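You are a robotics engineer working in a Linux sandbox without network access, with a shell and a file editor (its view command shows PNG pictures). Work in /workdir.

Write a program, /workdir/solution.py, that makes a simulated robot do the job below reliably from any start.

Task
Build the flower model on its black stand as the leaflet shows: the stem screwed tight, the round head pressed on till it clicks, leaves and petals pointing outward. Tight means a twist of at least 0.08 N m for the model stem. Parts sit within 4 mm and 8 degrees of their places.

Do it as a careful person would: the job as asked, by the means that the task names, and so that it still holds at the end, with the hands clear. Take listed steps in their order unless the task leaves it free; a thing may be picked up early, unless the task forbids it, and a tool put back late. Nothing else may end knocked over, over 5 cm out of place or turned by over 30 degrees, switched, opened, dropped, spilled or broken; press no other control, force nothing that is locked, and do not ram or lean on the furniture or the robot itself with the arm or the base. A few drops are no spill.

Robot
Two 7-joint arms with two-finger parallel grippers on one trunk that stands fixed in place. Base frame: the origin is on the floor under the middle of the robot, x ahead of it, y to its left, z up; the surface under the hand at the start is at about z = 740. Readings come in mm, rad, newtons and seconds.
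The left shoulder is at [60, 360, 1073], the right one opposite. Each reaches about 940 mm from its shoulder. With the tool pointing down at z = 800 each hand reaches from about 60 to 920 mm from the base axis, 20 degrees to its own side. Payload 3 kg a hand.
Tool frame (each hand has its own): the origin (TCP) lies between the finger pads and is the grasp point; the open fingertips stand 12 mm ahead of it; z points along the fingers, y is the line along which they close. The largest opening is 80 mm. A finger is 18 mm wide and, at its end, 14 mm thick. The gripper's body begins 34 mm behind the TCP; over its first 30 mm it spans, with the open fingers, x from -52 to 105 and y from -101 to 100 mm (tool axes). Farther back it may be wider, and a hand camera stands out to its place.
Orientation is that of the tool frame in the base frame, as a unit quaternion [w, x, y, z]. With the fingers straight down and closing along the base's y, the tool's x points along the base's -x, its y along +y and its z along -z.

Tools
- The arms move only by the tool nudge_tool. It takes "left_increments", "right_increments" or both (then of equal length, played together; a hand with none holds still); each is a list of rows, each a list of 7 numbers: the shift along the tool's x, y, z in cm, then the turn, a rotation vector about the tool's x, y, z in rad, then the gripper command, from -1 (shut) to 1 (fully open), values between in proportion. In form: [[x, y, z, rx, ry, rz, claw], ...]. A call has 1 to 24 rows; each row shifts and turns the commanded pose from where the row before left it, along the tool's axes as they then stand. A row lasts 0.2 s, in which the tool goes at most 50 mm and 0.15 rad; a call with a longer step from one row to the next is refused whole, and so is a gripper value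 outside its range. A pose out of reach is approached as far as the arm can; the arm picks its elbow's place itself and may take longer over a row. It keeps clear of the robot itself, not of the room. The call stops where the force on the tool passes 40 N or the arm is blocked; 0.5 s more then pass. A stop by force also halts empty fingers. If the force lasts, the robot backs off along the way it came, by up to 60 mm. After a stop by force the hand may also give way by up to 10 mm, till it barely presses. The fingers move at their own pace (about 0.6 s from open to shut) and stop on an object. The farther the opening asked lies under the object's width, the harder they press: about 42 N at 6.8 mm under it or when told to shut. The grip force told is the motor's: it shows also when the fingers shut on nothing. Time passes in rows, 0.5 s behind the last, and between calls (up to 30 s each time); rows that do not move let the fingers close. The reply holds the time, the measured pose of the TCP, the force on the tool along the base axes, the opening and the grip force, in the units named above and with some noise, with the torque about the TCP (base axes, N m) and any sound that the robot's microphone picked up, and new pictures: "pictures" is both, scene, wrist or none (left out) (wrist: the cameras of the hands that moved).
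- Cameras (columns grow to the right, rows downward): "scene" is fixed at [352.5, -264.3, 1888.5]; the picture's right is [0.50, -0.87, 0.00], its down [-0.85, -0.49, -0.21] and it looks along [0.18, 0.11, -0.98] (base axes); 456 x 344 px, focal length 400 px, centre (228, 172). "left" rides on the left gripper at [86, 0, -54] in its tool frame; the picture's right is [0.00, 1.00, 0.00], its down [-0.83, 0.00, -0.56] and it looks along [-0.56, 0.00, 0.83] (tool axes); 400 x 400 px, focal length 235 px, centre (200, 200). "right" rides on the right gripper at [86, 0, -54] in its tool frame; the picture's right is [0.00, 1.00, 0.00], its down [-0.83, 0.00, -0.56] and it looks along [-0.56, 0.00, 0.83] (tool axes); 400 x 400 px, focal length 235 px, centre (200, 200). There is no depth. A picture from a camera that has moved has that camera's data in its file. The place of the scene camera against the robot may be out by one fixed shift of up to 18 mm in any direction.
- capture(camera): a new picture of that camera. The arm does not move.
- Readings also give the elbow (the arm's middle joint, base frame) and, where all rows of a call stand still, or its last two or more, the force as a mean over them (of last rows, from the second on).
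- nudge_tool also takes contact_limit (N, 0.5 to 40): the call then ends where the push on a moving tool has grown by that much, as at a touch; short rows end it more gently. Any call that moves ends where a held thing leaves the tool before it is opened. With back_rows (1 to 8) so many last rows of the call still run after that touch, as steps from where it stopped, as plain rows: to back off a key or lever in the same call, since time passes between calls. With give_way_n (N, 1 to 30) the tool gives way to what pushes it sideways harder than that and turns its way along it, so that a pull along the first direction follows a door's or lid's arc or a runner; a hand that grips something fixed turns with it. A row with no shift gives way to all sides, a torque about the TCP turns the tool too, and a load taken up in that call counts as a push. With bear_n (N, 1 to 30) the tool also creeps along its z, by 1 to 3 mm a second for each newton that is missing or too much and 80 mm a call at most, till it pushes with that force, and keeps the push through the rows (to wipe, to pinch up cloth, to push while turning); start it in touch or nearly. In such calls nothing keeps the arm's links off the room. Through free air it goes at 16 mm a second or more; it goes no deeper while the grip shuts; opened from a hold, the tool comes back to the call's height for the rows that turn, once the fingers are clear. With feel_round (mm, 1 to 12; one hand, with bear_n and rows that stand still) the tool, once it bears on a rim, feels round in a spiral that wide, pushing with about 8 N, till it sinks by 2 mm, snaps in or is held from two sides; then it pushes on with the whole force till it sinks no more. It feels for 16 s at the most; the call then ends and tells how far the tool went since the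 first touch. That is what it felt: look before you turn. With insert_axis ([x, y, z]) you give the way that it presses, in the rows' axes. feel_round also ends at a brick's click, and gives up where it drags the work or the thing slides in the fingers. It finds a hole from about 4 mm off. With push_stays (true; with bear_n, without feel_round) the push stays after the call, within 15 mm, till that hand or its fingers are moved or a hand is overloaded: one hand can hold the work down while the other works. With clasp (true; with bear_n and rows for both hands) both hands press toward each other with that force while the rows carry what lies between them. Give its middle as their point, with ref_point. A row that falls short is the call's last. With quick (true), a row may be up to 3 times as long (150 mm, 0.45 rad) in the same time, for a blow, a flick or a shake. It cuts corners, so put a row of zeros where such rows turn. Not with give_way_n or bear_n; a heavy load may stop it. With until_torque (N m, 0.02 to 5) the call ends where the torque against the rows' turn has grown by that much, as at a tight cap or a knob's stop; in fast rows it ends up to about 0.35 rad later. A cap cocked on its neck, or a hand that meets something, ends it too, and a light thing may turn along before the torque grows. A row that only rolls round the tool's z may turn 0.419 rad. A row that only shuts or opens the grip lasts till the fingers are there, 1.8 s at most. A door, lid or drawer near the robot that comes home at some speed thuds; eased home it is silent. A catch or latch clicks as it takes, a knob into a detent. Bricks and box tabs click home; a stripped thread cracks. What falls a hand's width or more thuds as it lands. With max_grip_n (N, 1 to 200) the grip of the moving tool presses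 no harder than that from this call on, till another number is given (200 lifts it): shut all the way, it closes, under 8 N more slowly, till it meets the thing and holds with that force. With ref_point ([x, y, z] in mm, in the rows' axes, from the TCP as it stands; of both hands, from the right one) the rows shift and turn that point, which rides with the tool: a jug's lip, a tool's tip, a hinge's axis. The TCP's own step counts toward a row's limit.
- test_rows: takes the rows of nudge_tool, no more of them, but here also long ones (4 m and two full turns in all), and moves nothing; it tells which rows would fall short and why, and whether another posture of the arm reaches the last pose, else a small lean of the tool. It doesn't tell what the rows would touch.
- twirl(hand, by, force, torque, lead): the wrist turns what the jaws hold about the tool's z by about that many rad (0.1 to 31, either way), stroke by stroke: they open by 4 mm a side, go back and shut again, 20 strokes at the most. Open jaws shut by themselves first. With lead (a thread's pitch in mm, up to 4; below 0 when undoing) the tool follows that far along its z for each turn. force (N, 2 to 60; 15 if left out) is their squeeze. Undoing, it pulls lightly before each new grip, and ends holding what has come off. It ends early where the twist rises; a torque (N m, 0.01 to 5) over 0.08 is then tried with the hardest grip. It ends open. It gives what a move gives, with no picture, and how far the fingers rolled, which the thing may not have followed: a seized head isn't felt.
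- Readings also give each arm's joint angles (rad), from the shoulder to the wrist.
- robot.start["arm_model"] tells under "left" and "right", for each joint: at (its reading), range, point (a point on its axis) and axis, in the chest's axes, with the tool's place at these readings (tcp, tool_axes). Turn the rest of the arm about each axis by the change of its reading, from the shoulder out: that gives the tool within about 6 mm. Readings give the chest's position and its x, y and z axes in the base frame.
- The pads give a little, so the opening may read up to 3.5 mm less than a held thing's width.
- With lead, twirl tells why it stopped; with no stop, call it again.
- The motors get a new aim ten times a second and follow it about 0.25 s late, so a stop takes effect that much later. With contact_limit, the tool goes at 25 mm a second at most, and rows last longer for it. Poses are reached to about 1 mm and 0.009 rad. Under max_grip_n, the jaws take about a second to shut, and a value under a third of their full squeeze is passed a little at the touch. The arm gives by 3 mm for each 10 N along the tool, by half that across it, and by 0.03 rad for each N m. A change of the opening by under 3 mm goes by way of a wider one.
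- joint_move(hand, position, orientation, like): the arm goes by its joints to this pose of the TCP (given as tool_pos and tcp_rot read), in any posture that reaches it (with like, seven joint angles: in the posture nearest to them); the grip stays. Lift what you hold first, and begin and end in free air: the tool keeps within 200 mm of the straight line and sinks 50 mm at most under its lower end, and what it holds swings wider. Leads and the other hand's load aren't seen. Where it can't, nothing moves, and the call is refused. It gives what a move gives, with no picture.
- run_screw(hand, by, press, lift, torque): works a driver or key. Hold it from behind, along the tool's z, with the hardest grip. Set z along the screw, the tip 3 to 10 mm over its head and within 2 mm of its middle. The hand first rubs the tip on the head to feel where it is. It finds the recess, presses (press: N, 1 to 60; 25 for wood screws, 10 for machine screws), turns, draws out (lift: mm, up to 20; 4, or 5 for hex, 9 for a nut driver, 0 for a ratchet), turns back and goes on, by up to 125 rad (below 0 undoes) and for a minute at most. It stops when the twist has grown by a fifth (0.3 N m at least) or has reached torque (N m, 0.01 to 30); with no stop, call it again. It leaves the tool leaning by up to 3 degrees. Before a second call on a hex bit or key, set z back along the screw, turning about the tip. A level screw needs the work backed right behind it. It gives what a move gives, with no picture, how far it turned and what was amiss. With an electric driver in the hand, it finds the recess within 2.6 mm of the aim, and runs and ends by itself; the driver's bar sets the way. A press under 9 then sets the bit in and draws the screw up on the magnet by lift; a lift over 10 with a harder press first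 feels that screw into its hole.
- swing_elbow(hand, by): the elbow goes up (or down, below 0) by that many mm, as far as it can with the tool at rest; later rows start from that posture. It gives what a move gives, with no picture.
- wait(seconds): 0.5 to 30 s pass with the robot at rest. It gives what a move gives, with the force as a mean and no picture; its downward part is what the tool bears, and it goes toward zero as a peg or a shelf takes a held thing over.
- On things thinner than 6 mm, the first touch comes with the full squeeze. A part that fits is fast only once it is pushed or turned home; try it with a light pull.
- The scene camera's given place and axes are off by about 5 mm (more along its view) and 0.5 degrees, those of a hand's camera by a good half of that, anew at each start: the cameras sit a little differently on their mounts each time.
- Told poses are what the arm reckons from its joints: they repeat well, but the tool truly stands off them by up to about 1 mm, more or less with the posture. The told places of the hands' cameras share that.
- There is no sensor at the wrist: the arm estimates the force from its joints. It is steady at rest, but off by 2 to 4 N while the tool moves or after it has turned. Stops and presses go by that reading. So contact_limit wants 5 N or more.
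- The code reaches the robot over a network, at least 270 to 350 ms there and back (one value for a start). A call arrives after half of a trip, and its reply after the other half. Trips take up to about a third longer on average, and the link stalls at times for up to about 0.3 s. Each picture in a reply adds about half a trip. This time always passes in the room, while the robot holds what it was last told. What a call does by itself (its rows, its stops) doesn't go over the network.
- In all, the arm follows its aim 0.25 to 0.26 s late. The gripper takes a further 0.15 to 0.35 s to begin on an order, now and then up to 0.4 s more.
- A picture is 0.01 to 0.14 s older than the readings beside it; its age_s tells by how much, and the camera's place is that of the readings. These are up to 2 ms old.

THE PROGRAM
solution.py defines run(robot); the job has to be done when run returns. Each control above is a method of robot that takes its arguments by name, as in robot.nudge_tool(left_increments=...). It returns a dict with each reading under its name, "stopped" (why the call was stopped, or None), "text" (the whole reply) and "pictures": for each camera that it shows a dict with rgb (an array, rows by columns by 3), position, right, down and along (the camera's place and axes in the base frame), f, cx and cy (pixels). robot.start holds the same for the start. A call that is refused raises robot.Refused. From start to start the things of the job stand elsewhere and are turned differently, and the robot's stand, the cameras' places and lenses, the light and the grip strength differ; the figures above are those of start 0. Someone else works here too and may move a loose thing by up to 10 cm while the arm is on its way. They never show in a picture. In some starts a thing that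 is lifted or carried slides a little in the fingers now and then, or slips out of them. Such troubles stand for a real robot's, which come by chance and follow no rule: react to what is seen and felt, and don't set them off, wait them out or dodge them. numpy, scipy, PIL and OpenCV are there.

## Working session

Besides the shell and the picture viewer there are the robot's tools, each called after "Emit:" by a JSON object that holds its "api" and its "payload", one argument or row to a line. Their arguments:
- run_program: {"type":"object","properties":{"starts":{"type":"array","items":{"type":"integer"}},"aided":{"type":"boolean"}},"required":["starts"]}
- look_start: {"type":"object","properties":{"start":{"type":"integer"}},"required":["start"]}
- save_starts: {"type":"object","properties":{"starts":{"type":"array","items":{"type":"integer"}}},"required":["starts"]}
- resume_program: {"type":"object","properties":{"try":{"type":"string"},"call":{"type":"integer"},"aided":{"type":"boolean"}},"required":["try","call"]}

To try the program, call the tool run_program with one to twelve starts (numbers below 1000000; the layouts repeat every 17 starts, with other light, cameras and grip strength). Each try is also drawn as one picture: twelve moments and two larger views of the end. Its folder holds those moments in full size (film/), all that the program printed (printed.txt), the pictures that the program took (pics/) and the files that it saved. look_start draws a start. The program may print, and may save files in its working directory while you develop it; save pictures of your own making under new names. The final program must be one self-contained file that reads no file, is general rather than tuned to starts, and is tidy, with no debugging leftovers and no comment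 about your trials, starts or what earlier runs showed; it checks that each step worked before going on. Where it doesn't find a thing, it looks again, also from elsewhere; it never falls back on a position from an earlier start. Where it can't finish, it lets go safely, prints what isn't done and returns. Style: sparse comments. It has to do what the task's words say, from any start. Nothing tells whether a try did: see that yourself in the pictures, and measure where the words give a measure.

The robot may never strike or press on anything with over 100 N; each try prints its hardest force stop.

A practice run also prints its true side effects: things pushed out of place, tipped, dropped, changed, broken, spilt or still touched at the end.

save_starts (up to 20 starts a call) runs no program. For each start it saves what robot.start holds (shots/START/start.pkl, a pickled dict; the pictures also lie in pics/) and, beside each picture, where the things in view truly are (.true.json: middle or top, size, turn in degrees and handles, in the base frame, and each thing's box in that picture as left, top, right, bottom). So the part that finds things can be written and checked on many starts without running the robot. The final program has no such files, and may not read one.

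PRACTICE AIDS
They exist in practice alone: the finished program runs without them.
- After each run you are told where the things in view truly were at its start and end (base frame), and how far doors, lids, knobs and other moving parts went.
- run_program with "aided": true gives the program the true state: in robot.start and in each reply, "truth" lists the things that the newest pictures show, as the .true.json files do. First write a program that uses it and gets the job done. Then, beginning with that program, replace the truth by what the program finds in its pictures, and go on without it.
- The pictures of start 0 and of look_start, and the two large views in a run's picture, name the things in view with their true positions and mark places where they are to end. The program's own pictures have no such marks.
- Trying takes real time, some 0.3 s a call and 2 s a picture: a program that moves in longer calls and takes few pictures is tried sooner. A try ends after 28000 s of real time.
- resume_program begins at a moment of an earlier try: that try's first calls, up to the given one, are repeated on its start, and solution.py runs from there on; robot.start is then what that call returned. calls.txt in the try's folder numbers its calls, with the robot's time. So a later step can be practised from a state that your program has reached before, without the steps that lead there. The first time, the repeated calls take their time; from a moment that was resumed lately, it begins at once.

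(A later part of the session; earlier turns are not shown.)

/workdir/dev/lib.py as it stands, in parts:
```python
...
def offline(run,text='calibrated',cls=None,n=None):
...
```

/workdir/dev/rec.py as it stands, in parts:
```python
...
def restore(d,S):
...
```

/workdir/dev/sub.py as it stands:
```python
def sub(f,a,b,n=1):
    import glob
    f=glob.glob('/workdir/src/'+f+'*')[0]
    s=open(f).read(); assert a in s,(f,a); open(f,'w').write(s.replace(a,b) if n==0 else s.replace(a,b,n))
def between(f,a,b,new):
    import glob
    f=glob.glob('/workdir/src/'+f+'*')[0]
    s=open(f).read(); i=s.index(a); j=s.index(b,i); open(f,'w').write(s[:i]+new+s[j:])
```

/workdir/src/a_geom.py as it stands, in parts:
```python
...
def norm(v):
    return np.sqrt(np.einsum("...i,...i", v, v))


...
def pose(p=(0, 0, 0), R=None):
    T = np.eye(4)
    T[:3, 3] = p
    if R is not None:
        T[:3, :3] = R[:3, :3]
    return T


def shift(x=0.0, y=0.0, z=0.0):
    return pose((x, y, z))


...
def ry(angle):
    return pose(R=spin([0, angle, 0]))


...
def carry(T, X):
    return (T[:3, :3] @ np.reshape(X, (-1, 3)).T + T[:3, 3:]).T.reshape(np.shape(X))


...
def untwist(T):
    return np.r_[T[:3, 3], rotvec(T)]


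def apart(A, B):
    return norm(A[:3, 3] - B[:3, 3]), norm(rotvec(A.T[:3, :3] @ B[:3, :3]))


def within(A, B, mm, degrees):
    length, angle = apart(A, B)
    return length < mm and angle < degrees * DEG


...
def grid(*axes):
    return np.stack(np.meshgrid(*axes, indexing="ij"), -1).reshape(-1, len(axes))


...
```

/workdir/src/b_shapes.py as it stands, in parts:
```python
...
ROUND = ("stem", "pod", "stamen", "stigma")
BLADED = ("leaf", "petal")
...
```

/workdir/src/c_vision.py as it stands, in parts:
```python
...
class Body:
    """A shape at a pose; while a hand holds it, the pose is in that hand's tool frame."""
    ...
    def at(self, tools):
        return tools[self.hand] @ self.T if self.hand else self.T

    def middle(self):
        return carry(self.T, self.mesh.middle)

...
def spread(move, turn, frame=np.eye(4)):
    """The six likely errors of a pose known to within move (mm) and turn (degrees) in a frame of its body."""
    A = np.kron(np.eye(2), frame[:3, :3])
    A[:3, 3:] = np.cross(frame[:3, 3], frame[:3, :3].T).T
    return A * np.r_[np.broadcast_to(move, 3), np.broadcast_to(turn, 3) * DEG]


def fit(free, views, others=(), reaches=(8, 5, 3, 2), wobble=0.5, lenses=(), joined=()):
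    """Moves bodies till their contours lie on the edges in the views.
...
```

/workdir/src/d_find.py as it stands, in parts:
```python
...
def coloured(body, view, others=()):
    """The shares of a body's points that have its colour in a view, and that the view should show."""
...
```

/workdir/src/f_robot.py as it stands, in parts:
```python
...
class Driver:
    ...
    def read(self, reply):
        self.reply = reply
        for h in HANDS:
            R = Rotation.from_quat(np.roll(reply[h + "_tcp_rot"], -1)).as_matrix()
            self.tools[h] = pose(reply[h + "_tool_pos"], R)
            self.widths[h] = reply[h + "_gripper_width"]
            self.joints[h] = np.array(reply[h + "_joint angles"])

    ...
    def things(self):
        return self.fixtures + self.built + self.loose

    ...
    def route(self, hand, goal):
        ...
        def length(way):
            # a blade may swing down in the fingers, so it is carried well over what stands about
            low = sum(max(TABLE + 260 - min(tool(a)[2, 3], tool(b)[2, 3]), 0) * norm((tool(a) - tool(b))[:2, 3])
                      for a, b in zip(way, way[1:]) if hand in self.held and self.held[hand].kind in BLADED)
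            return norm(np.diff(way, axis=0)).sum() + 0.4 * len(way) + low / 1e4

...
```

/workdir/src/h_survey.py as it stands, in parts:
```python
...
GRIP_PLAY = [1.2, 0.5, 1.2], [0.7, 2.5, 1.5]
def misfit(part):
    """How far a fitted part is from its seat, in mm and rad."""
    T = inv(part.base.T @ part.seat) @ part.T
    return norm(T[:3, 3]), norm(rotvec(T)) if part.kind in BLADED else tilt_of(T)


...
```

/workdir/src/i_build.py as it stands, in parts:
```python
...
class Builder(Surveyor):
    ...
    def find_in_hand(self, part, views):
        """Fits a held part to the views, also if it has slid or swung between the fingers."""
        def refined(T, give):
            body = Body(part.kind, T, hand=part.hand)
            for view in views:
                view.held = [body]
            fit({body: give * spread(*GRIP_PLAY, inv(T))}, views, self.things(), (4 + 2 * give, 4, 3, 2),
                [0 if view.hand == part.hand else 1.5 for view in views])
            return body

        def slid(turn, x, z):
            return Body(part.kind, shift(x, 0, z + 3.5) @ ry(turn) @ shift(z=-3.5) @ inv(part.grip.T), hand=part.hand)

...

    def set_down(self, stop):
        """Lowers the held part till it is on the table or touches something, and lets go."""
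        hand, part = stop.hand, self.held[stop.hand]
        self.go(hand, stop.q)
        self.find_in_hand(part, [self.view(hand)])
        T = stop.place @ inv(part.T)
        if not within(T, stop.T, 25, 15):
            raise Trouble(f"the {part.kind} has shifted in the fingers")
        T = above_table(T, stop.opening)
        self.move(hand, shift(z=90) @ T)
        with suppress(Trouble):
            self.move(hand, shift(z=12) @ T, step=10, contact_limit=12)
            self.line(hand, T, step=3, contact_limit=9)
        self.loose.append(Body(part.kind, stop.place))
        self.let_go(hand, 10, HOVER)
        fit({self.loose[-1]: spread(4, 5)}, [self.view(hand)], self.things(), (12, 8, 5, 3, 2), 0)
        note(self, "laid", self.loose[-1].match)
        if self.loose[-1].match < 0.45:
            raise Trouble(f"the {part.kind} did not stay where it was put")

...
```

View /workdir/tmp/a.png

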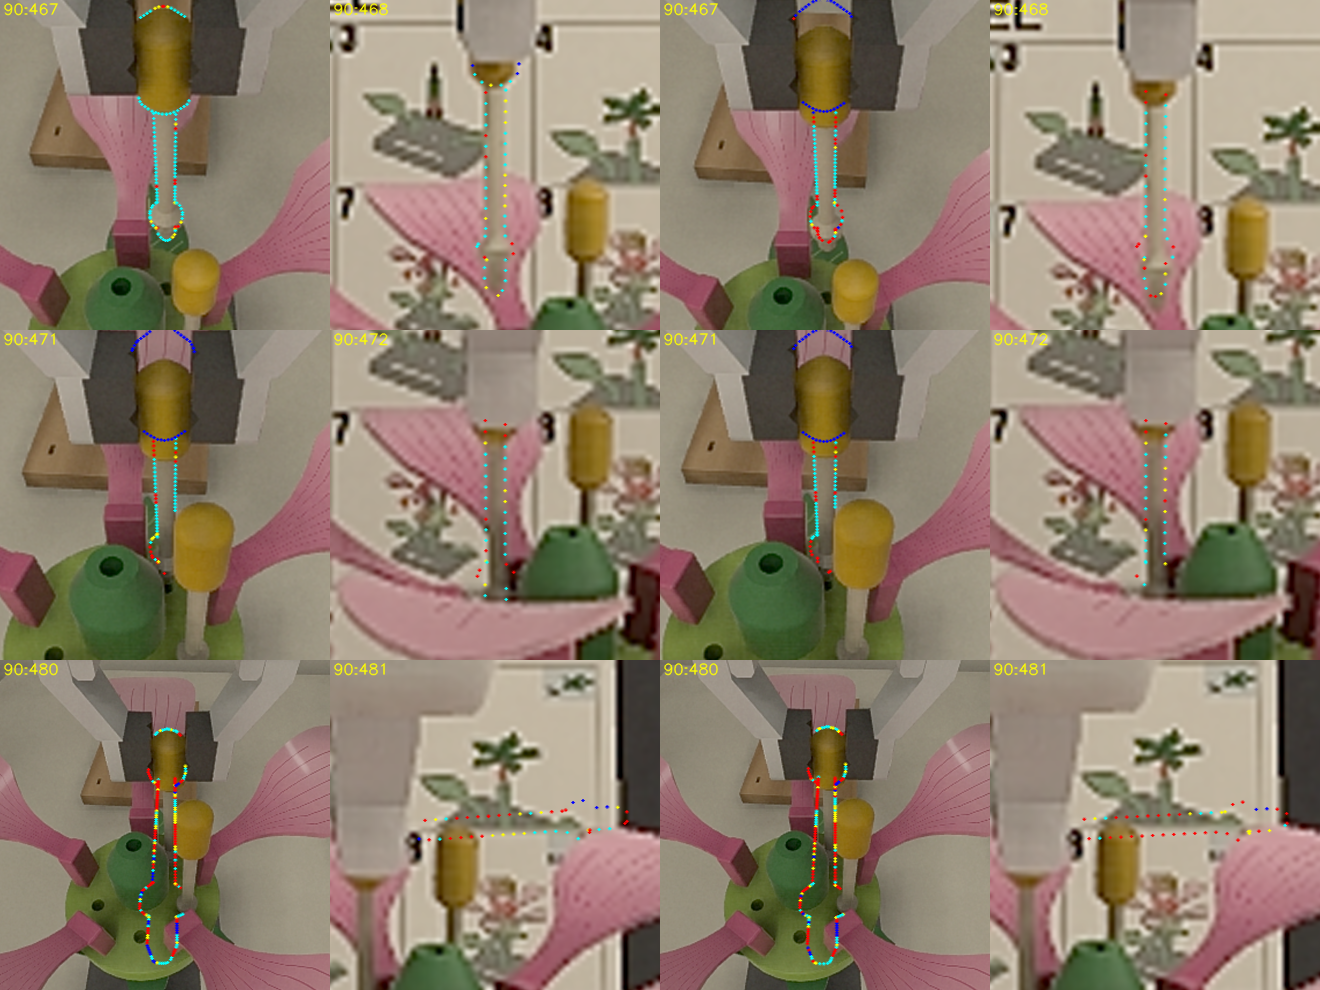

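```bash
cd /workdir && export OMP_NUM_THREADS=1 OPENBLAS_NUM_THREADS=1; python3 - <<'E'
exec(open('dev/sub.py').read())
between('i','        def slid(turn, x, z):','    def set_down(','''        def slid(turns, sideways, outward):
            """The poses after such slips that do not lift the part."""
            bodies = [Body(part.kind, shift(x, 0, z + 3.5) @ ry(turn) @ shift(z=-3.5) @ inv(part.grip.T), hand=part.hand)
                      for turn, x, z in [(0, 0, 0), *grid(turns, sideways, outward)]]
            heights = [carry(body.at(self.tools), body.mesh.middle)[2] for body in bodies]
            return [body for body, height in zip(bodies, heights) if height < heights[0] + 5][1:]

        def likelihood(body):
            length, angle = apart(inv(body.T), part.grip.T)
            return body.match * body.seen / (body.seen + 15) - 0.004 * length - 0.1 * angle

        best = refined(inv(part.grip.T), 1)
        if best.match < 0.8:
            starts = slid(np.arange(-9, 10) / 5, [0, -6, 6], [0, 5, 10, 16, -4])
            starts = sorted(starts, key=lambda body: sum(coloured(body, view)[0] for view in views))[-6:]
            starts += slid(np.arange(-6, 7) / 4, [0], [0, 7]) + slid([0], [0, -5, 5], [-4, 3, 11, 15])
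            other = refined(max([refined(body.T, 2.5) for body in starts], key=likelihood).T, 1.5)
            if likelihood(other) > max(likelihood(best) + 0.1, 0.42):
                best = other
        for view in views:
            view.held = [part]
        note(self, "in hand", best.match, best.seen, untwist(best.T @ part.grip.T) * [1, 1, 1, 57, 57, 57])
        part.match = best.match
        if best.match > 0.5:
            part.T = best.T
            if not within(inv(part.T), part.grip.T, 3, 7):
                part.grip = part.grip._replace(T=inv(part.T))
                note(self, "SLID")

''')
sub('f','TABLE + 260','TABLE + 210')
sub('h','''    return norm(T[:3, 3]), norm''','''    mark = part.mesh.middle * (part.kind in ROUND)
    return norm(carry(T, mark) - mark), norm''')
E
cat > dev/inhand.py <<'E'
# perturbs the anchor of held parts and checks that find_in_hand recovers the measured pose
exec(open('/workdir/dev/lib.py').read())
import glob,collections
note=lambda *a:None
rng=np.random.default_rng(1); stat=collections.defaultdict(list)
for run in sys.argv[1:]:
    d=offline(run,cls=Builder,n=99999); S=pickle.load(open(f'/workdir/runs/{run}/states.pkl','rb'))
    for n,text,st in [s for s in S if s[1].startswith('measure')][::2]:
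        restore(d,st); p=list(d.held.values())[0]; d.tools=d.V[n].tools; true=p.T; g=p.grip
        for mode in ('none','slide','pivot'):
            down=-d.tools[p.hand][2,:3]; D=np.eye(4); amount=0
            if mode=='slide': amount=rng.uniform(3,9); D=pose(-down*[1,0,1]*amount)
            if mode=='pivot':
                if p.kind not in BLADED: continue
                amount=rng.uniform(.15,.6)*np.sign(carry(true,p.mesh.middle)[0]); D=shift(z=3.5)@ry(amount)@shift(z=-3.5-rng.uniform(0,3))
            p.grip=g._replace(T=inv(D@inv(g.T))); p.T=inv(p.grip.T)
            d.find_in_hand(p,[d.V[n-1],d.V[n]]); e=(p.T-true)[:3,3]; bad=norm(e)>3
            stat[p.kind,mode].append(bad)
            if bad: print(run[-2:],n,p.kind,mode,'%.1f'%amount,e.round(),'m %.2f'%p.match)
print({k:'%d/%d'%(sum(v),len(v)) for k,v in stat.items() if sum(v)},sum(map(len,stat.values())))
E
python3 dev/inhand.py 013_start{90,91,92,93,85} > tmp/o1 & python3 dev/inhand.py 013_start{86,95,98,99,101} >tmp/o2; wait; cat tmp/o1 tmp/o2
```

```text
90 68 leaf slide 8.7 [ 1.  0. -3.] m 0.60
90 148 stem slide 7.5 [ 3. -0. -4.] m 0.87
90 481 stamen slide 8.1 [-1.  0. -7.] m 0.60
90 791 stigma slide 3.9 [ 3.  0. -2.] m 0.97
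91 232 stem slide 8.3 [ 3. -0. -6.] m 0.84
91 242 stem slide 5.8 [ 3.  0. -4.] m 0.91
91 362 petal pivot -0.3 [-2.  0.  3.] m 0.79
91 443 petal pivot -0.6 [ 3. -0. -2.] m 0.96
91 817 stigma slide 3.6 [ 3. -0. -2.] m 0.87
92 80 leaf slide 6.8 [ 3.  0. -3.] m 0.69
92 90 leaf slide 6.9 [ 3.  0. -3.] m 0.70
92 90 leaf pivot -0.3 [-4. -0. -1.] m 0.70
92 144 stem slide 6.3 [ 2. -0. -4.] m 0.85
92 154 stem slide 4.2 [ 2.  0. -3.] m 0.90
92 754 stigma slide 3.8 [ 3.  0. -2.] m 0.97
92 764 stigma slide 6.0 [ 5.  0. -4.] m 0.72
93 139 stem slide 3.7 [ 2.  0. -3.] m 0.88
93 149 stem slide 7.4 [ 4. -0. -6.] m 0.84
93 707 stamen slide 6.6 [ 3.  0. -5.] m 0.70
85 67 leaf pivot -0.4 [-5.  0.  0.] m 0.64
85 135 stem slide 7.7 [ 3. -0. -5.] m 0.82
85 145 stem slide 6.6 [ 3.  0. -5.] m 0.83
85 437 stamen slide 5.7 [ 4. -0. -2.] m 0.93
85 533 stamen slide 7.0 [ 2. -0. -3.] m 0.79
85 598 stigma slide 3.1 [ 3.  0. -2.] m 0.85
85 608 stigma slide 3.7 [ 3. -0. -2.] m 0.64
{('leaf', 'slide'): '3/15', ('leaf', 'pivot'): '2/15', ('stem', 'slide'): '9/10', ('petal', 'pivot'): '2/40', ('stamen', 'slide'): '4/37', ('stigma', 'slide'): '6/9'} 317
86 161 stem slide 3.2 [ 2. -0. -3.] m 0.87
86 171 stem slide 7.5 [ 4. -0. -6.] m 0.83
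95 55 leaf pivot 0.5 [2. 1. 4.] m 0.86
95 179 stem slide 8.2 [ 3. -0. -5.] m 0.86
95 189 stem slide 8.3 [ 3. -0. -6.] m 0.80
98 84 leaf slide 7.4 [ 4.  0. -3.] m 0.85
98 139 stem slide 5.1 [ 3. -0. -4.] m 0.90
98 149 stem slide 6.3 [ 3. -0. -4.] m 0.86
98 277 petal slide 7.2 [ 3. -0. -2.] m 0.93
98 557 stamen slide 6.0 [ 2. -0. -2.] m 0.86
99 145 stem slide 8.1 [ 3. -0. -5.] m 0.79
99 155 stem slide 3.7 [ 2. -0. -3.] m 0.92
01 119 stem slide 5.3 [ 3.  0. -4.] m 0.87
01 480 stamen slide 8.7 [3. 4. 0.] m 0.78
{('leaf', 'slide'): '1/15', ('leaf', 'pivot'): '1/15', ('stem', 'slide'): '9/10', ('petal', 'slide'): '1/40', ('stamen', 'slide'): '2/35'} 315
```

```bash
cd /workdir && export OMP_NUM_THREADS=1 OPENBLAS_NUM_THREADS=1; python3 - <<'E'
exec(open('dev/sub.py').read())
between('i','    def find_in_hand(','    def set_down(','''    def find_in_hand(self, part, views):
        """Fits a held part to the views, also if it has slid or swung down between the pads."""
        tool = self.tools[part.hand]
        hanging = shift(z=3.5) @ ry(np.arctan2(-tool[2, 0], -tool[2, 2]))

        def slipped(turns, sideways, down):
            bodies = [Body(part.kind, hanging @ shift(x, 0, z) @ ry(turn) @ inv(part.grip.T @ hanging), hand=part.hand)
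                      for turn, x, z in [(0, 0, 0), *grid(turns, sideways, down)]]
            heights = [carry(tool, body.middle())[2] for body in bodies]
            return [body for body, height in zip(bodies, heights) if height < heights[0] + 5][1:]

        def refined(body, move, turn, reach):
            for view in views:
                view.held = [body]
            fit({body: spread(move, turn, inv(body.T) @ hanging)}, views, self.things(), (reach, 4, 3, 2),
                [0 if view.hand == part.hand else 1.5 for view in views])
            return body

        def likelihood(body):
            length, angle = apart(inv(body.T), part.grip.T)
            return body.match * body.seen / (body.seen + 15) - 0.002 * length - 0.1 * angle

        best = refined(*slipped([0], [0], [0]), *GRIP_PLAY, 6)
        slid = max([refined(body, [0.8, 0.5, 5], [0.7, 4, 1.5], 9) for body in slipped([0], [0], [2, 6, 10])], key=likelihood)
        note(self, "slid", best.match, slid.match, untwist(slid.T @ part.grip.T) * [1, 1, 1, 57, 57, 57])
        if slid.match > best.match - 0.02 and not within(inv(slid.T), part.grip.T, 2.5, 8):
            best = slid
        if best.match < 0.75:
            starts = slipped(np.arange(-9, 10) / 5, [0, -6, 6], [0, 5, 10, 16, -4])
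            starts = sorted(starts, key=lambda body: sum(coloured(body, view)[0] for view in views))[-6:]
            starts += slipped(np.arange(-6, 7) / 4, [0], [0, 7]) + slipped([0], [0, -5, 5], [-4, 3, 11, 15])
            other = max([refined(body, [3, 1, 3], [1.5, 8, 3], 9) for body in starts], key=likelihood)
            if likelihood(refined(other, [2, 0.5, 2], [1, 5, 2], 7)) > max(likelihood(best) + 0.1, 0.42):
                best = other
        for view in views:
            view.held = [part]
        note(self, "in hand", best.match, best.seen, untwist(best.T @ part.grip.T) * [1, 1, 1, 57, 57, 57])
        part.match = best.match
        if best.match > 0.5:
            part.T = best.T
            if not within(inv(part.T), part.grip.T, 2.5, 8):
                part.grip = part.grip._replace(T=inv(part.T))
                note(self, "SLID")

''')
E
python3 dev/inhand.py 013_start{90,91,92,93,85} > tmp/o1 & python3 dev/inhand.py 013_start{86,95,98,99,101} >tmp/o2; wait; cat tmp/o1 tmp/o2
```

```text
92 90 leaf slide 6.9 [ 3.  0. -3.] m 0.69
92 90 leaf pivot -0.3 [-4. -0. -1.] m 0.71
85 67 leaf pivot -0.4 [-6.  0.  0.] m 0.65
85 369 petal pivot -0.2 [-4.  0.  3.] m 0.81
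85 608 stigma none 0.0 [-3. -0.  2.] m 1.00
{('leaf', 'slide'): '1/15', ('leaf', 'pivot'): '2/15', ('petal', 'pivot'): '1/40', ('stigma', 'none'): '1/9'} 317
95 55 leaf pivot 0.5 [2. 1. 4.] m 0.88
{('leaf', 'pivot'): '1/15'} 315
```

```bash
cd /workdir && ls && wc -l src/*.py && cat tmp/run_dev.py && cat dev/rec.py
```

```text
dev
notes.txt
old
pics
runs
shots
solution.py
src
start0
tmp
   193 src/a_geom.py
    75 src/b_shapes.py
   281 src/c_vision.py
   256 src/d_find.py
   158 src/e_arms.py
   162 src/f_robot.py
   291 src/g_plan.py
   143 src/h_survey.py
   464 src/i_build.py
  2023 total
def run(robot):
    robot=Rec(robot); d=Builder(robot); t=time.time()
    try: d.build(); d.finish()
    except Exception: print(traceback.format_exc()[-700:])
    robot.save(); print('real %.0f cpu %.0f'%(time.time()-t,time.process_time()))
import pickle, time, traceback
np.set_printoptions(precision=2, suppress=True, linewidth=200)
def _w(t):
    with open('notes.txt','a') as f: f.write(t+'\n')
class Rec:
    def __init__(s, robot):
        s._r = robot; s.start = robot.start; s.Refused = robot.Refused; s.log = [('start', {}, robot.start)]; s.states = []
    def __getattr__(s, name):
        def f(**k):
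            try: r = getattr(s._r, name)(**k)
            except s.Refused as e:
                s.log.append((name, k, str(e))); _w('%d REFUSED %s %s'%(len(s.log) - 1, name, e)); raise
            s.log.append((name, k, r))
            if r.get('stopped'): _w('%d STOP %s'%(len(s.log) - 1, r['stopped'][:200]))
            if r.get('heard'): _w('%d SOUND %s'%(len(s.log) - 1, r['heard']))
            return r
        return f
    def save(s): pickle.dump(s.log, open('log.pkl', 'wb')); pickle.dump(s.states, open('states.pkl', 'wb'))
def state_of(d):
    S=[s for _,_,ss in STEPS for s in ss]
    f=lambda L:[(b.kind,b.T.tolist(),b.hand,b.base.kind if b.base else None,next((i for i,s in enumerate(S) if s is b.seat),None),b.grip and (b.grip.T.tolist(),*map(float,b.grip[1:]))) for b in L]
    return dict(fixtures=f(d.fixtures),loose=f(d.loose),built=f(d.built),held=f(d.held.values()),wall=float(d.wall),tight=getattr(d,'tight',False),openings={h:float(x) for h,x in d.openings.items()},lenses={h:(l.gain.tolist(),l.T.tolist()) for h,l in d.lenses.items()})
def restore(d,S):
    seats=[s for _,_,ss in STEPS for s in ss]
    def f(L):
        o=[]
        for k,T,h,*m in L:
            b=Body(k,np.array(T),hand=h); o.append(b)
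            if m:
                b.base=next((x for x in o if x.kind==m[0]),None); b.seat=None if m[1] is None else seats[m[1]]; b.grip=m[2] and Grip(np.array(m[2][0]),*m[2][1:])
        return o
    d.fixtures,d.loose,d.built=f(S['fixtures']),f(S['loose']),f(S['built']); d.held={b.hand:b for b in f(S['held'])}; d.wall=S['wall']; d.openings=dict(S['openings']); d.tight=S.get('tight',False)
    for h,(g,T) in S['lenses'].items(): d.lenses[h].gain=np.float32(g); d.lenses[h].T=np.array(T)
def note(d,*what):
    n=len(d.robot.log)-1; text=' '.join('%.2f'%w if isinstance(w,(float,np.floating)) else str(w) for w in what)
    d.robot.states.append((n,text,state_of(d))); _w('%d %.0fs %s'%(n,d.reply['time'],text))
def brief(r):
    return ' / '.join(l for l in r['text'].split('\n') if not l.startswith(('left_','right_','time','chest')))[:300]
```

```bash
cd /workdir && cat src/i_build.py
```

```text
# ---------------------------------------------------------------- building

STEPS = [  # in the leaflet's order: the part, what it goes on, its seats there
    ("leaf", "stand", LEAF_SLOTS),
    ("stem", "stand", [shift(z=22)]),
    ("sepal", "stem", [shift(z=78) @ rz(FIFTH / 2)]),
    ("head", "stem", [shift(z=127)]),
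    ("pod", "head", [shift()]),
    ("petal", "head", PETAL_SLOTS),
    ("stamen", "head", STAMEN_HOLES),
    ("stigma", "pod", [shift(z=40)]),
]
THREAD, PITCH = 4.5, 1.5
REACH = 783
TRIES = 12


def above_table(tool, opening):
    return shift(z=max(TABLE + 0.7 - carry(tool, hand_corners(opening))[:, 2].min(), 0)) @ tool


class Builder(Surveyor):
    """Carries out the steps, checks each, and starts one over when it goes wrong."""

    def check_grip(self, hand, grip):
        if not -3 < self.widths[hand] - grip.width < 1.5:
            raise Trouble(f"the {hand} hand does not hold the part as it should")

    def grasp(self, hand, kind, grip):
        self.jaws(hand, 0)
        self.check_grip(hand, grip)
        part = Body(kind, inv(grip.T), hand=hand)
        part.grip = grip
        return part

    def let_go(self, hand, spare, back):
        self.jaws(hand, min(max(self.held.pop(hand).grip.width, self.widths[hand]) + spare, 80))
        self.line(hand, self.tools[hand] @ shift(z=-back), step=15)
        self.jaws(hand, 80)

    def locate(self, stop, views):
        """Looks at the part that a stop is for and gives the stop's pose as it now has to be."""
        part, hold = stop.what, inv(stop.place) @ stop.T
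        views.append(self.view(stop.hand))
        was = part.T
        fit({part: spread(2, 2, hold)}, views, self.things(), (9, 5, 3, 2), 0.1)
        found, shown = coloured(part, views[-1], self.things() + views[-1].hands())
        good, seen = part.tally.get(views[-1], (0, 0))
        note(self, "look", found, shown, good, seen, untwist(inv(was @ hold) @ part.T @ hold) * [1, 1, 1, 57, 57, 57])
        if found < 0.2 * shown or good < 0.4 * seen or not within(part.T @ hold, stop.T, 10, 12):
            raise Trouble(f"the {part.kind} is not where it was")
        return part.T @ hold

    def take(self, stop):
        hand, part, views = stop.hand, stop.what, []
        part.T = stop.place
        self.go(hand, stop.q)
        for back in (20, 0):
            T = above_table(self.locate(stop, views), stop.opening)
            self.openings[hand] = stop.opening
            self.move(hand, T @ shift(z=-back), step=10, contact_limit=14)
        self.jaws(hand, 0, 8)
        self.move(hand, shift(z=6) @ T, step=3)
        self.held[hand] = self.grasp(hand, part.kind, stop.grip)
        self.loose.remove(part)
        for way_out in stop.path[2:]:
            self.move(hand, way_out @ inv(stop.T) @ T, step=10)
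        self.check_grip(hand, stop.grip)

    def drag(self, stop):
        hand, slide = stop.hand, stop.path[2] @ inv(stop.T)
        self.jaws(hand, 0)
        self.go(hand, stop.q)
        T = self.locate(stop, [])
        self.move(hand, T @ shift(z=-8), step=10, contact_limit=14)
        self.line(hand, shift(z=-3) @ T, step=1.5, contact_limit=7)
        self.line(hand, slide @ self.aims[hand], step=6, rest=2)
        self.move(hand, self.aims[hand] @ shift(z=-HOVER), step=10)
        self.jaws(hand, 80)
        stop.what.T = slide @ stop.what.T
        self.resurvey()

    def find_in_hand(self, part, views):
        """Fits a held part to the views, also if it has slid or swung down between the pads."""
        tool = self.tools[part.hand]
        hanging = shift(z=3.5) @ ry(np.arctan2(-tool[2, 0], -tool[2, 2]))

        def slipped(turns, sideways, down):
            bodies = [Body(part.kind, hanging @ shift(x, 0, z) @ ry(turn) @ inv(part.grip.T @ hanging), hand=part.hand)
                      for turn, x, z in [(0, 0, 0), *grid(turns, sideways, down)]]
            heights = [carry(tool, body.middle())[2] for body in bodies]
            return [body for body, height in zip(bodies, heights) if height < heights[0] + 5][1:]

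        def refined(body, move, turn, reach):
            for view in views:
                view.held = [body]
            fit({body: spread(move, turn, inv(body.T) @ hanging)}, views, self.things(), (reach, 4, 3, 2),
                [0 if view.hand == part.hand else 1.5 for view in views])
            return body

        def likelihood(body):
            length, angle = apart(inv(body.T), part.grip.T)
            return body.match * body.seen / (body.seen + 15) - 0.002 * length - 0.1 * angle

        best = refined(*slipped([0], [0], [0]), *GRIP_PLAY, 6)
        slid = max([refined(body, [0.8, 0.5, 5], [0.7, 4, 1.5], 9) for body in slipped([0], [0], [2, 6, 10])], key=likelihood)
        note(self, "slid", best.match, slid.match, untwist(slid.T @ part.grip.T) * [1, 1, 1, 57, 57, 57])
        if slid.match > best.match - 0.02 and not within(inv(slid.T), part.grip.T, 2.5, 8):
            best = slid
        if best.match < 0.75:
            starts = slipped(np.arange(-9, 10) / 5, [0, -6, 6], [0, 5, 10, 16, -4])
            starts = sorted(starts, key=lambda body: sum(coloured(body, view)[0] for view in views))[-6:]
            starts += slipped(np.arange(-6, 7) / 4, [0], [0, 7]) + slipped([0], [0, -5, 5], [-4, 3, 11, 15])
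            other = max([refined(body, [3, 1, 3], [1.5, 8, 3], 9) for body in starts], key=likelihood)
            if likelihood(refined(other, [2, 0.5, 2], [1, 5, 2], 7)) > max(likelihood(best) + 0.1, 0.42):
                best = other
        for view in views:
            view.held = [part]
        note(self, "in hand", best.match, best.seen, untwist(best.T @ part.grip.T) * [1, 1, 1, 57, 57, 57])
        part.match = best.match
        if best.match > 0.5:
            part.T = best.T
            if not within(inv(part.T), part.grip.T, 2.5, 8):
                part.grip = part.grip._replace(T=inv(part.T))
                note(self, "SLID")

    def set_down(self, stop):
        """Lowers the held part till it is on the table or touches something, and lets go."""
        hand, part = stop.hand, self.held[stop.hand]
        self.go(hand, stop.q)
        self.find_in_hand(part, [self.view(hand)])
        T = stop.place @ inv(part.T)
        if not within(T, stop.T, 25, 15):
            raise Trouble(f"the {part.kind} has shifted in the fingers")
        T = above_table(T, stop.opening)
        self.move(hand, shift(z=90) @ T)
        with suppress(Trouble):
            self.move(hand, shift(z=12) @ T, step=10, contact_limit=12)
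            self.line(hand, T, step=3, contact_limit=9)
        self.loose.append(Body(part.kind, stop.place))
        self.let_go(hand, 10, HOVER)
        fit({self.loose[-1]: spread(4, 5)}, [self.view(hand)], self.things(), (12, 8, 5, 3, 2), 0)
        note(self, "laid", self.loose[-1].match)
        if self.loose[-1].match < 0.45:
            raise Trouble(f"the {part.kind} did not stay where it was put")

    def hand_over(self, given, taken):
        giver, taker = given.hand, taken.hand
        part, hold = self.held[giver], inv(taken.place) @ taken.T
        self.go(giver, given.q)
        if not self.travel(taker, taken.q):
            raise Trouble(f"the {taker} arm finds no way to the other hand")
        views = [self.view(giver)]
        for back in (20, 0):
            views.append(self.view(taker))
            self.find_in_hand(part, views)
            fit({part: spread(2, 2, inv(part.T))}, views, self.things(), (6, 3, 2), [1.5, 0.1, 0.1][:len(views)])
            T = part.at(self.tools) @ hold
            note(self, "pass look", part.match, part.seen, untwist(part.T @ given.grip.T) * [1, 1, 1, 57, 57, 57])
            if part.match < 0.45 or hands_gap(inv(self.tools[giver]) @ T, given.grip.width, taken.grip.width) < 0:
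                raise Trouble(f"the {part.kind} has shifted in the fingers")
            self.openings[taker] = taken.opening
            self.move(taker, T @ shift(z=-back), step=10, contact_limit=14)
        self.jaws(taker, 0, 8)
        self.held[taker] = self.grasp(taker, part.kind, taken.grip)
        self.let_go(giver, 10, HOVER)
        self.check_grip(taker, taken.grip)

    def watch(self, stop):
        """Puts the free hand where its camera sees the seat from another side."""
        hand, free, (base, seat) = stop.hand, OTHER[stop.hand], stop.what
        part, room, middle = self.held[hand], self.room(), (base.T @ seat)[:3, 3] + 10 * UP
        T = shift(z=ENTRY[part.kind] + 4) @ stop.T
        ray = unit(middle - (T @ CAMERA)[:3, 3])
        path = [self.arms[hand].follow([P], room, self.joints[hand]) for P in stop.path[1:]]
        limbs = [self.limb(hand)] + [self.limb(hand, found[0][0]) for found in path if found]

        def worth(q):
            limb = self.limb(free, q)
            if min(room.hand_gap(limb[0], 80), room.link_gap(limb[1]) + 10, *[arm_gap(limb, l) - 10 for l in limbs]) < 25:
                return -1
            view = View(self.robot.start["pictures"][free], self.lenses[free], {hand: T, free: limb[0]}, self.widths, free)
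            drawn = {body: Drawn(body, view) for body in [part] + self.built + view.hands()}
            shown = []
            for body in (part, base):
                uv = drawn[body].outline(view, [d for b, d in drawn.items() if b is not body], 3)[2]
                shown.append(np.tanh(np.exp(-norm(uv - view.project(middle)) / 40).sum() / 15))
            crossing = np.cross(ray, unit(middle - view.camera()[:3, 3]))
            return norm(crossing * [0.5, 0.5, 1.3]) * np.sqrt(np.prod(shown))

        options = [(1.2 * worth(self.joints[free]), self.joints[free])]
        for heading, dip, far in grid(np.radians(range(-150, 151, 30)), np.radians([20, 30, 42]), [230, 290, 360]):
            eye = middle - far * (rz(heading) @ ry(dip))[:3, 0]
            found = self.arms[free].follow([sight(eye, heading, dip + 4 * DEG)], room)
            if found:
                options.append((worth(found[0][0]) - 0.08 * found[1], found[0][0]))
        for value, q in sorted(options, key=COST)[:-4:-1]:
            note(self, "watch", value, options[0][0])
            if value > -0.5 and self.travel(free, q):
                return
        self.park(free)

    def measure(self, hand):
        """Finds the held part and the model with both cameras."""
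        part, views = self.held[hand], [self.view(hand), self.view(OTHER[hand])]
        self.check_grip(hand, part.grip)
        self.find_in_hand(part, views)
        if not self.gauge(views, [0, 1.5]):
            self.find_model(views)
            raise Trouble("the stand is not where it was")
        note(self, "measure", [np.ravel(list(b.tally.values())).tolist() for b in [part] + [b for b in self.built if b.kind in CORE]], "grip", untwist(part.T @ part.grip.T) * [1, 1, 1, 57, 57, 57])
        if part.match < 0.45:
            raise Trouble(f"the {part.kind} is not seen in the fingers")

    def push_home(self, hand, height):
        """Presses the held part into its seat, feeling for the way in; height tells how far it is above it."""
        kind = self.held[hand].kind
        self.press(hand, 5 if kind == "stem" else 7)
        note(self, "pressed", height())
        if height() > ENTRY[kind] - 4:
            self.press(hand, 8, feel_round=3)
            note(self, "felt", height(), brief(self.reply))
        if kind == "head":
            for force in (12, 18, 25):
                if self.reply.get("heard") or height() > 8:
                    break
                self.press(hand, force)
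                note(self, "pressed", force, height(), brief(self.reply))
            return height() < (3 if self.reply.get("heard") else 1.2)
        home = 2.2 + THREAD * (kind == "stem")
        if home < height() < ENTRY[kind] - 2:
            self.press(hand, 14)
            note(self, "pressed hard", height())
        return height() < home

    def tighten(self, hand):
        """Turns the stem till the twist shows it tight."""
        for by, torque in ((25, 0.16), (12, 0.15), (12, 0.12), (12, 0.1)):
            self.call("twirl", hand=hand, by=by, force=25, torque=torque, lead=PITCH)
            self.aims[hand] = self.tools[hand]
            note(self, "twirl", brief(self.reply))
            if "torque asked" in (self.reply["stopped"] or ""):
                return True
        return False

    def distance(self, T):
        return min(norm((T[:3, 3] - arm.shoulder)[:2]) for arm in self.arms.values())

    def draw_near(self, hand):
        """Slides the stand a little nearer by the stem if the petals' slots would be out of reach."""
        stand, room = self.built[0].T, Room(self.fixtures + self.loose, self.wall)
        steps = [step for step in circle(38, 0) if self.distance(pose(step) @ stand) < self.distance(stand) - 12
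                 and all(room.body_gap(b.mesh, pose(t * step) @ b.T) > 6 for b in self.built for t in (0.5, 1))]
        if steps and self.distance(stand) > REACH:
            slide = pose(min(steps, key=lambda step: self.distance(pose(step) @ stand)))
            self.jaws(hand, 0)
            for change, step in ((shift(z=6), 1.5), (slide, 4), (shift(z=-6), 1.5)):
                self.line(hand, change @ self.aims[hand], step=step, rest=2)
            self.place_model(slide @ stand)
            self.tight = self.tighten(hand)

    def screw(self, hand):
        """Screws the stem on, held from straight above."""
        stem, grip = self.held[hand].at(self.tools), grips("stem")[0]
        if not within(stem @ grip.T, self.tools[hand], 2.5, 3):
            self.line(hand, self.tools[hand])
            self.jaws(hand, grip.width + 8)
            self.move(hand, stem @ grip.T, step=3, contact_limit=10)
            self.held[hand] = self.grasp(hand, "stem", grip)
            self.press(hand, 5)
        self.tight = self.tighten(hand)
        if self.tight:
            self.draw_near(hand)

    def mount(self, stop):
        hand, part, (base, seat) = stop.hand, self.held[stop.hand], stop.what
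        spun, entry = inv(base.T) @ stop.place, ENTRY[part.kind]

        def aim(above):
            return base.T @ spun @ shift(z=above) @ inv(part.T)

        def height():
            return (inv(base.T @ spun) @ part.at(self.tools))[2, 3]

        def line_up(above):
            self.measure(hand)
            note(self, "off", untwist(inv(base.T @ spun) @ part.at(self.tools)) * [1, 1, 1, 57, 57, 57], "gap", self.room().hand_gap(aim(0), self.widths[hand]))
            if not within(aim(0), stop.T, 15, 15) or self.room().hand_gap(aim(0), self.widths[hand]) < -1.5:
                raise Trouble(f"the {part.kind} has shifted in the fingers")
            self.move(hand, aim(max(height(), above)))
            self.move(hand, aim(above), step=10, contact_limit=12)

        self.go(hand, stop.q)
        self.watch(stop)
        line_up(entry + 5)
        for _ in range(3):
            line_up(entry + 2)
            note(self, "lined", untwist(inv(base.T @ spun) @ part.at(self.tools)) * [1, 1, 1, 57, 57, 57])
            self.line(hand, aim(0), step=3, contact_limit=7)
            note(self, "down", untwist(inv(base.T @ spun) @ part.at(self.tools)) * [1, 1, 1, 57, 57, 57])
            if self.push_home(hand, height):
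                self.measure(hand)
                if height() < 3 + THREAD * (part.kind == "stem"):
                    break
            self.line(hand, self.tools[hand])
            self.move(hand, shift(z=max(entry + 5 - height(), 4)) @ self.tools[hand], step=4, contact_limit=14)
            self.aims[hand] = self.tools[hand]
        else:
            raise Trouble(f"the {part.kind} does not go in")
        if part.kind == "stem":
            self.screw(hand)
        else:
            self.line(hand, self.tools[hand])
        placed = Body(part.kind, base.T @ seat @ ry(3 * DEG * (part.kind in BLADED)))
        placed.base, placed.seat = base, seat
        self.built.append(placed)
        self.let_go(hand, 7, 45)
        views = [self.view(hand), self.view(OTHER[hand])]
        if not self.gauge(views, [0, 1.5], [placed] * (part.kind not in CORE)) or not self.seated(placed, views, 3.5, 8):
            raise Trouble(f"the {part.kind} does not sit right")

    def get_clear(self):
        """Backs both hands off after a trouble; a part that is still in the fingers stays there."""
        self.call("wait", seconds=1)
        for hand in sorted(HANDS, key=lambda h: h in self.held):
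            if self.widths[hand] < 1.5:
                self.held.pop(hand, None)
            part, hemmed_in = self.held.get(hand), self.gap(hand, self.joints[hand], self.room()) < 20
            if part:
                if hemmed_in:
                    self.line(hand, self.tools[hand])
                    self.line(hand, shift(z=50) @ self.tools[hand], step=10, contact_limit=14)
                self.find_in_hand(part, [self.view(hand)])
                final = part.grip.final and abs(self.widths[hand] - part.grip.width) < 1.5 and part.match > 0.4
                part.grip = Grip(inv(part.T), part.grip.width if final else self.widths[hand], part.grip.cost + 3, final)
            elif self.openings[hand] < 80:
                self.jaws(hand, max(self.openings[hand], self.widths[hand] + 7 * (not self.openings[hand])))
                self.line(hand, self.tools[hand] @ shift(z=-HOVER * hemmed_in), step=15)
                self.jaws(hand, 80)

    def open_steps(self):
        steps = [(kind, on, [s for s in seats if not any(b.seat is s for b in self.built)]) for kind, on, seats in STEPS]
        return [step for step in steps if step[2]]

    def model_before(self, kind):
        """The model's parts as they will stand when the last part of a kind is fetched."""
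        bodies = self.built[:1]
        for step, on, seats in STEPS:
            if step != kind or len(seats) > 1:
                bodies += [Body(step, base.T @ seat) for base in bodies if base.kind == on for seat in seats]
            if step == kind:
                return bodies[1:]

    def clear_away(self, part):
        """Stops that take a part to a bare place where the growing model leaves it in reach."""
        planner = Planner(self, [part], self.things() + self.model_before(part.kind))
        planner.takes = Planner(self, [part]).takes
        return planner.setting_down()[1]

    def gets_boxed_in(self, part):
        now, later = [min(map(COST, Planner(self, [part], self.things() + to_come, 0).takes), default=np.inf)
                      for to_come in ([], self.model_before(part.kind))]
        return later > now + 5

    def in_the_way(self, part):
        """Whether a loose part lies on the model or could not be taken once the model has grown."""
        far = norm((part.middle() - self.built[0].T[:3, 3])[:2])
        return far < 60 or far < 330 and (part.middle()[2] > TABLE + 85 or self.gets_boxed_in(part))

    def urgency(self, part):
        """How hard it would be to take a part last, when only an upright grip fits between its neighbours."""
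        planner = Planner(self, [part], self.things() + self.model_before(part.kind))
        return min([stop.cost + 12 * lean_of(stop.grip.T) ** 2 for stop in planner.takes] + [7])

    def proposals(self):
        """Plans for the next move, the most wanted first: make room, fit a part, or get a part free."""
        kind, on, seats = self.open_steps()[0]
        base = next(body for body in self.built if body.kind == on)
        seats = sorted(seats, key=lambda seat: -self.distance(base.T @ seat))
        for part in self.held.values():
            yield part.kind == kind and Planner(self, [part]).plan(base, seats[0]) or self.clear_away(part)
            return
        parts = [part for part in self.loose if part.kind == kind]
        if not parts:
            raise Trouble(f"no {kind} was found")
        for part in filter(self.in_the_way, self.loose):
            yield part.kind == kind and Planner(self, [part]).plan(base, seats[0]) or self.clear_away(part)
        patience = [7 - self.urgency(part) for part in parts if len(parts) > 1 and on == "head"]
        planner = Planner(self, parts, patience=patience)
        for seat in seats:
            yield planner.plan(base, seat)
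        for other in self.loose:
            if [other] != parts and min(norm(other.middle() - body.middle()) for body in parts + [base]) < 200:
                freed = Planner(self, [p for p in parts if p is not other], [b for b in self.things() if b is not other], 0)
                yield freed.takes and freed.puts(base, seats[0]) and self.clear_away(other)
        for part in [] if planner.takes else parts:
            yield Planner(self, [part]).dragging()

    def advance(self):
        """Fits the next part or lays one better."""
        stops = next(filter(None, self.proposals()), None)
        if not stops:
            raise Trouble(f"the hands find no way to fit the {self.open_steps()[0][0]}")
        note(self, "PLAN", (stops[0].what or self.held[stops[0].hand]).kind, [(s.hand, round(float(s.cost), 1), round(lean_of(s.T) / DEG)) for s in stops], "" if stops[-1].what else "LAY")
        self.tried += stops
        if len(stops) == 1:
            return self.drag(*stops)
        first, *passing, last = stops
        if not self.held:
            self.take(first)
        if passing:
            self.hand_over(*passing)
        if last.what:
            self.mount(last)
        else:
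            self.set_down(last)
            self.tried.pop()

    def empty_hands(self):
        for part in list(self.held.values()):
            stops = Planner(self, [part]).setting_down()[1]
            if not stops:
                raise Trouble(f"there is no place to set the {part.kind} down")
            self.set_down(stops[-1])

    def build(self):
        """Works till the model is whole and has been looked over, or one step has failed too often."""
        tries, most, troubled = 0, 0, False
        while tries < TRIES:
            tries += 1
            try:
                if troubled:
                    self.get_clear()
                if not self.built:
                    self.survey()
                elif troubled:
                    self.resurvey()
                troubled = False
                if self.open_steps():
                    self.advance()
                if not self.open_steps():
                    self.inspect()
                    if not self.open_steps():
                        return
                    raise Trouble("a part has come out of its seat")
            except (Trouble, self.robot.Refused) as trouble:
                print("Trouble:", trouble)
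                note(self, "TROUBLE", trouble)
                troubled = True
            if len(self.built) > most:
                tries, most, self.tried = 0, len(self.built), []

    def finish(self):
        """Lets go of what is still held, takes the hands clear and tells what is not done."""
        for step in (self.get_clear, self.empty_hands, *[lambda h=hand: self.go(h, self.home(h)) for hand in HANDS]):
            with suppress(Trouble, self.robot.Refused):
                step()
        undone = [f"{len(seats)} x {kind} not fitted" for kind, _, seats in self.open_steps()]
        undone += ["the stem is not screwed tight"] * (not self.tight)
        print("Not done: " + ", ".join(undone) if undone else "The flower model is built.")

    tight = False
```

```bash
cd /workdir && (cat src/*.py dev/rec.py tmp/run_dev.py) > solution.py && python -c "import solution" && rm -rf old/src5 && cp -r src old/src5 && python -c "print([(s,s%17) for s in range(102,140)])"
```

```text
[(102, 0), (103, 1), (104, 2), (105, 3), (106, 4), (107, 5), (108, 6), (109, 7), (110, 8), (111, 9), (112, 10), (113, 11), (114, 12), (115, 13), (116, 14), (117, 15), (118, 16), (119, 0), (120, 1), (121, 2), (122, 3), (123, 4), (124, 5), (125, 6), (126, 7), (127, 8), (128, 9), (129, 10), (130, 11), (131, 12), (132, 13), (133, 14), (134, 15), (135, 16), (136, 0), (137, 1), (138, 2), (139, 3)]
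```

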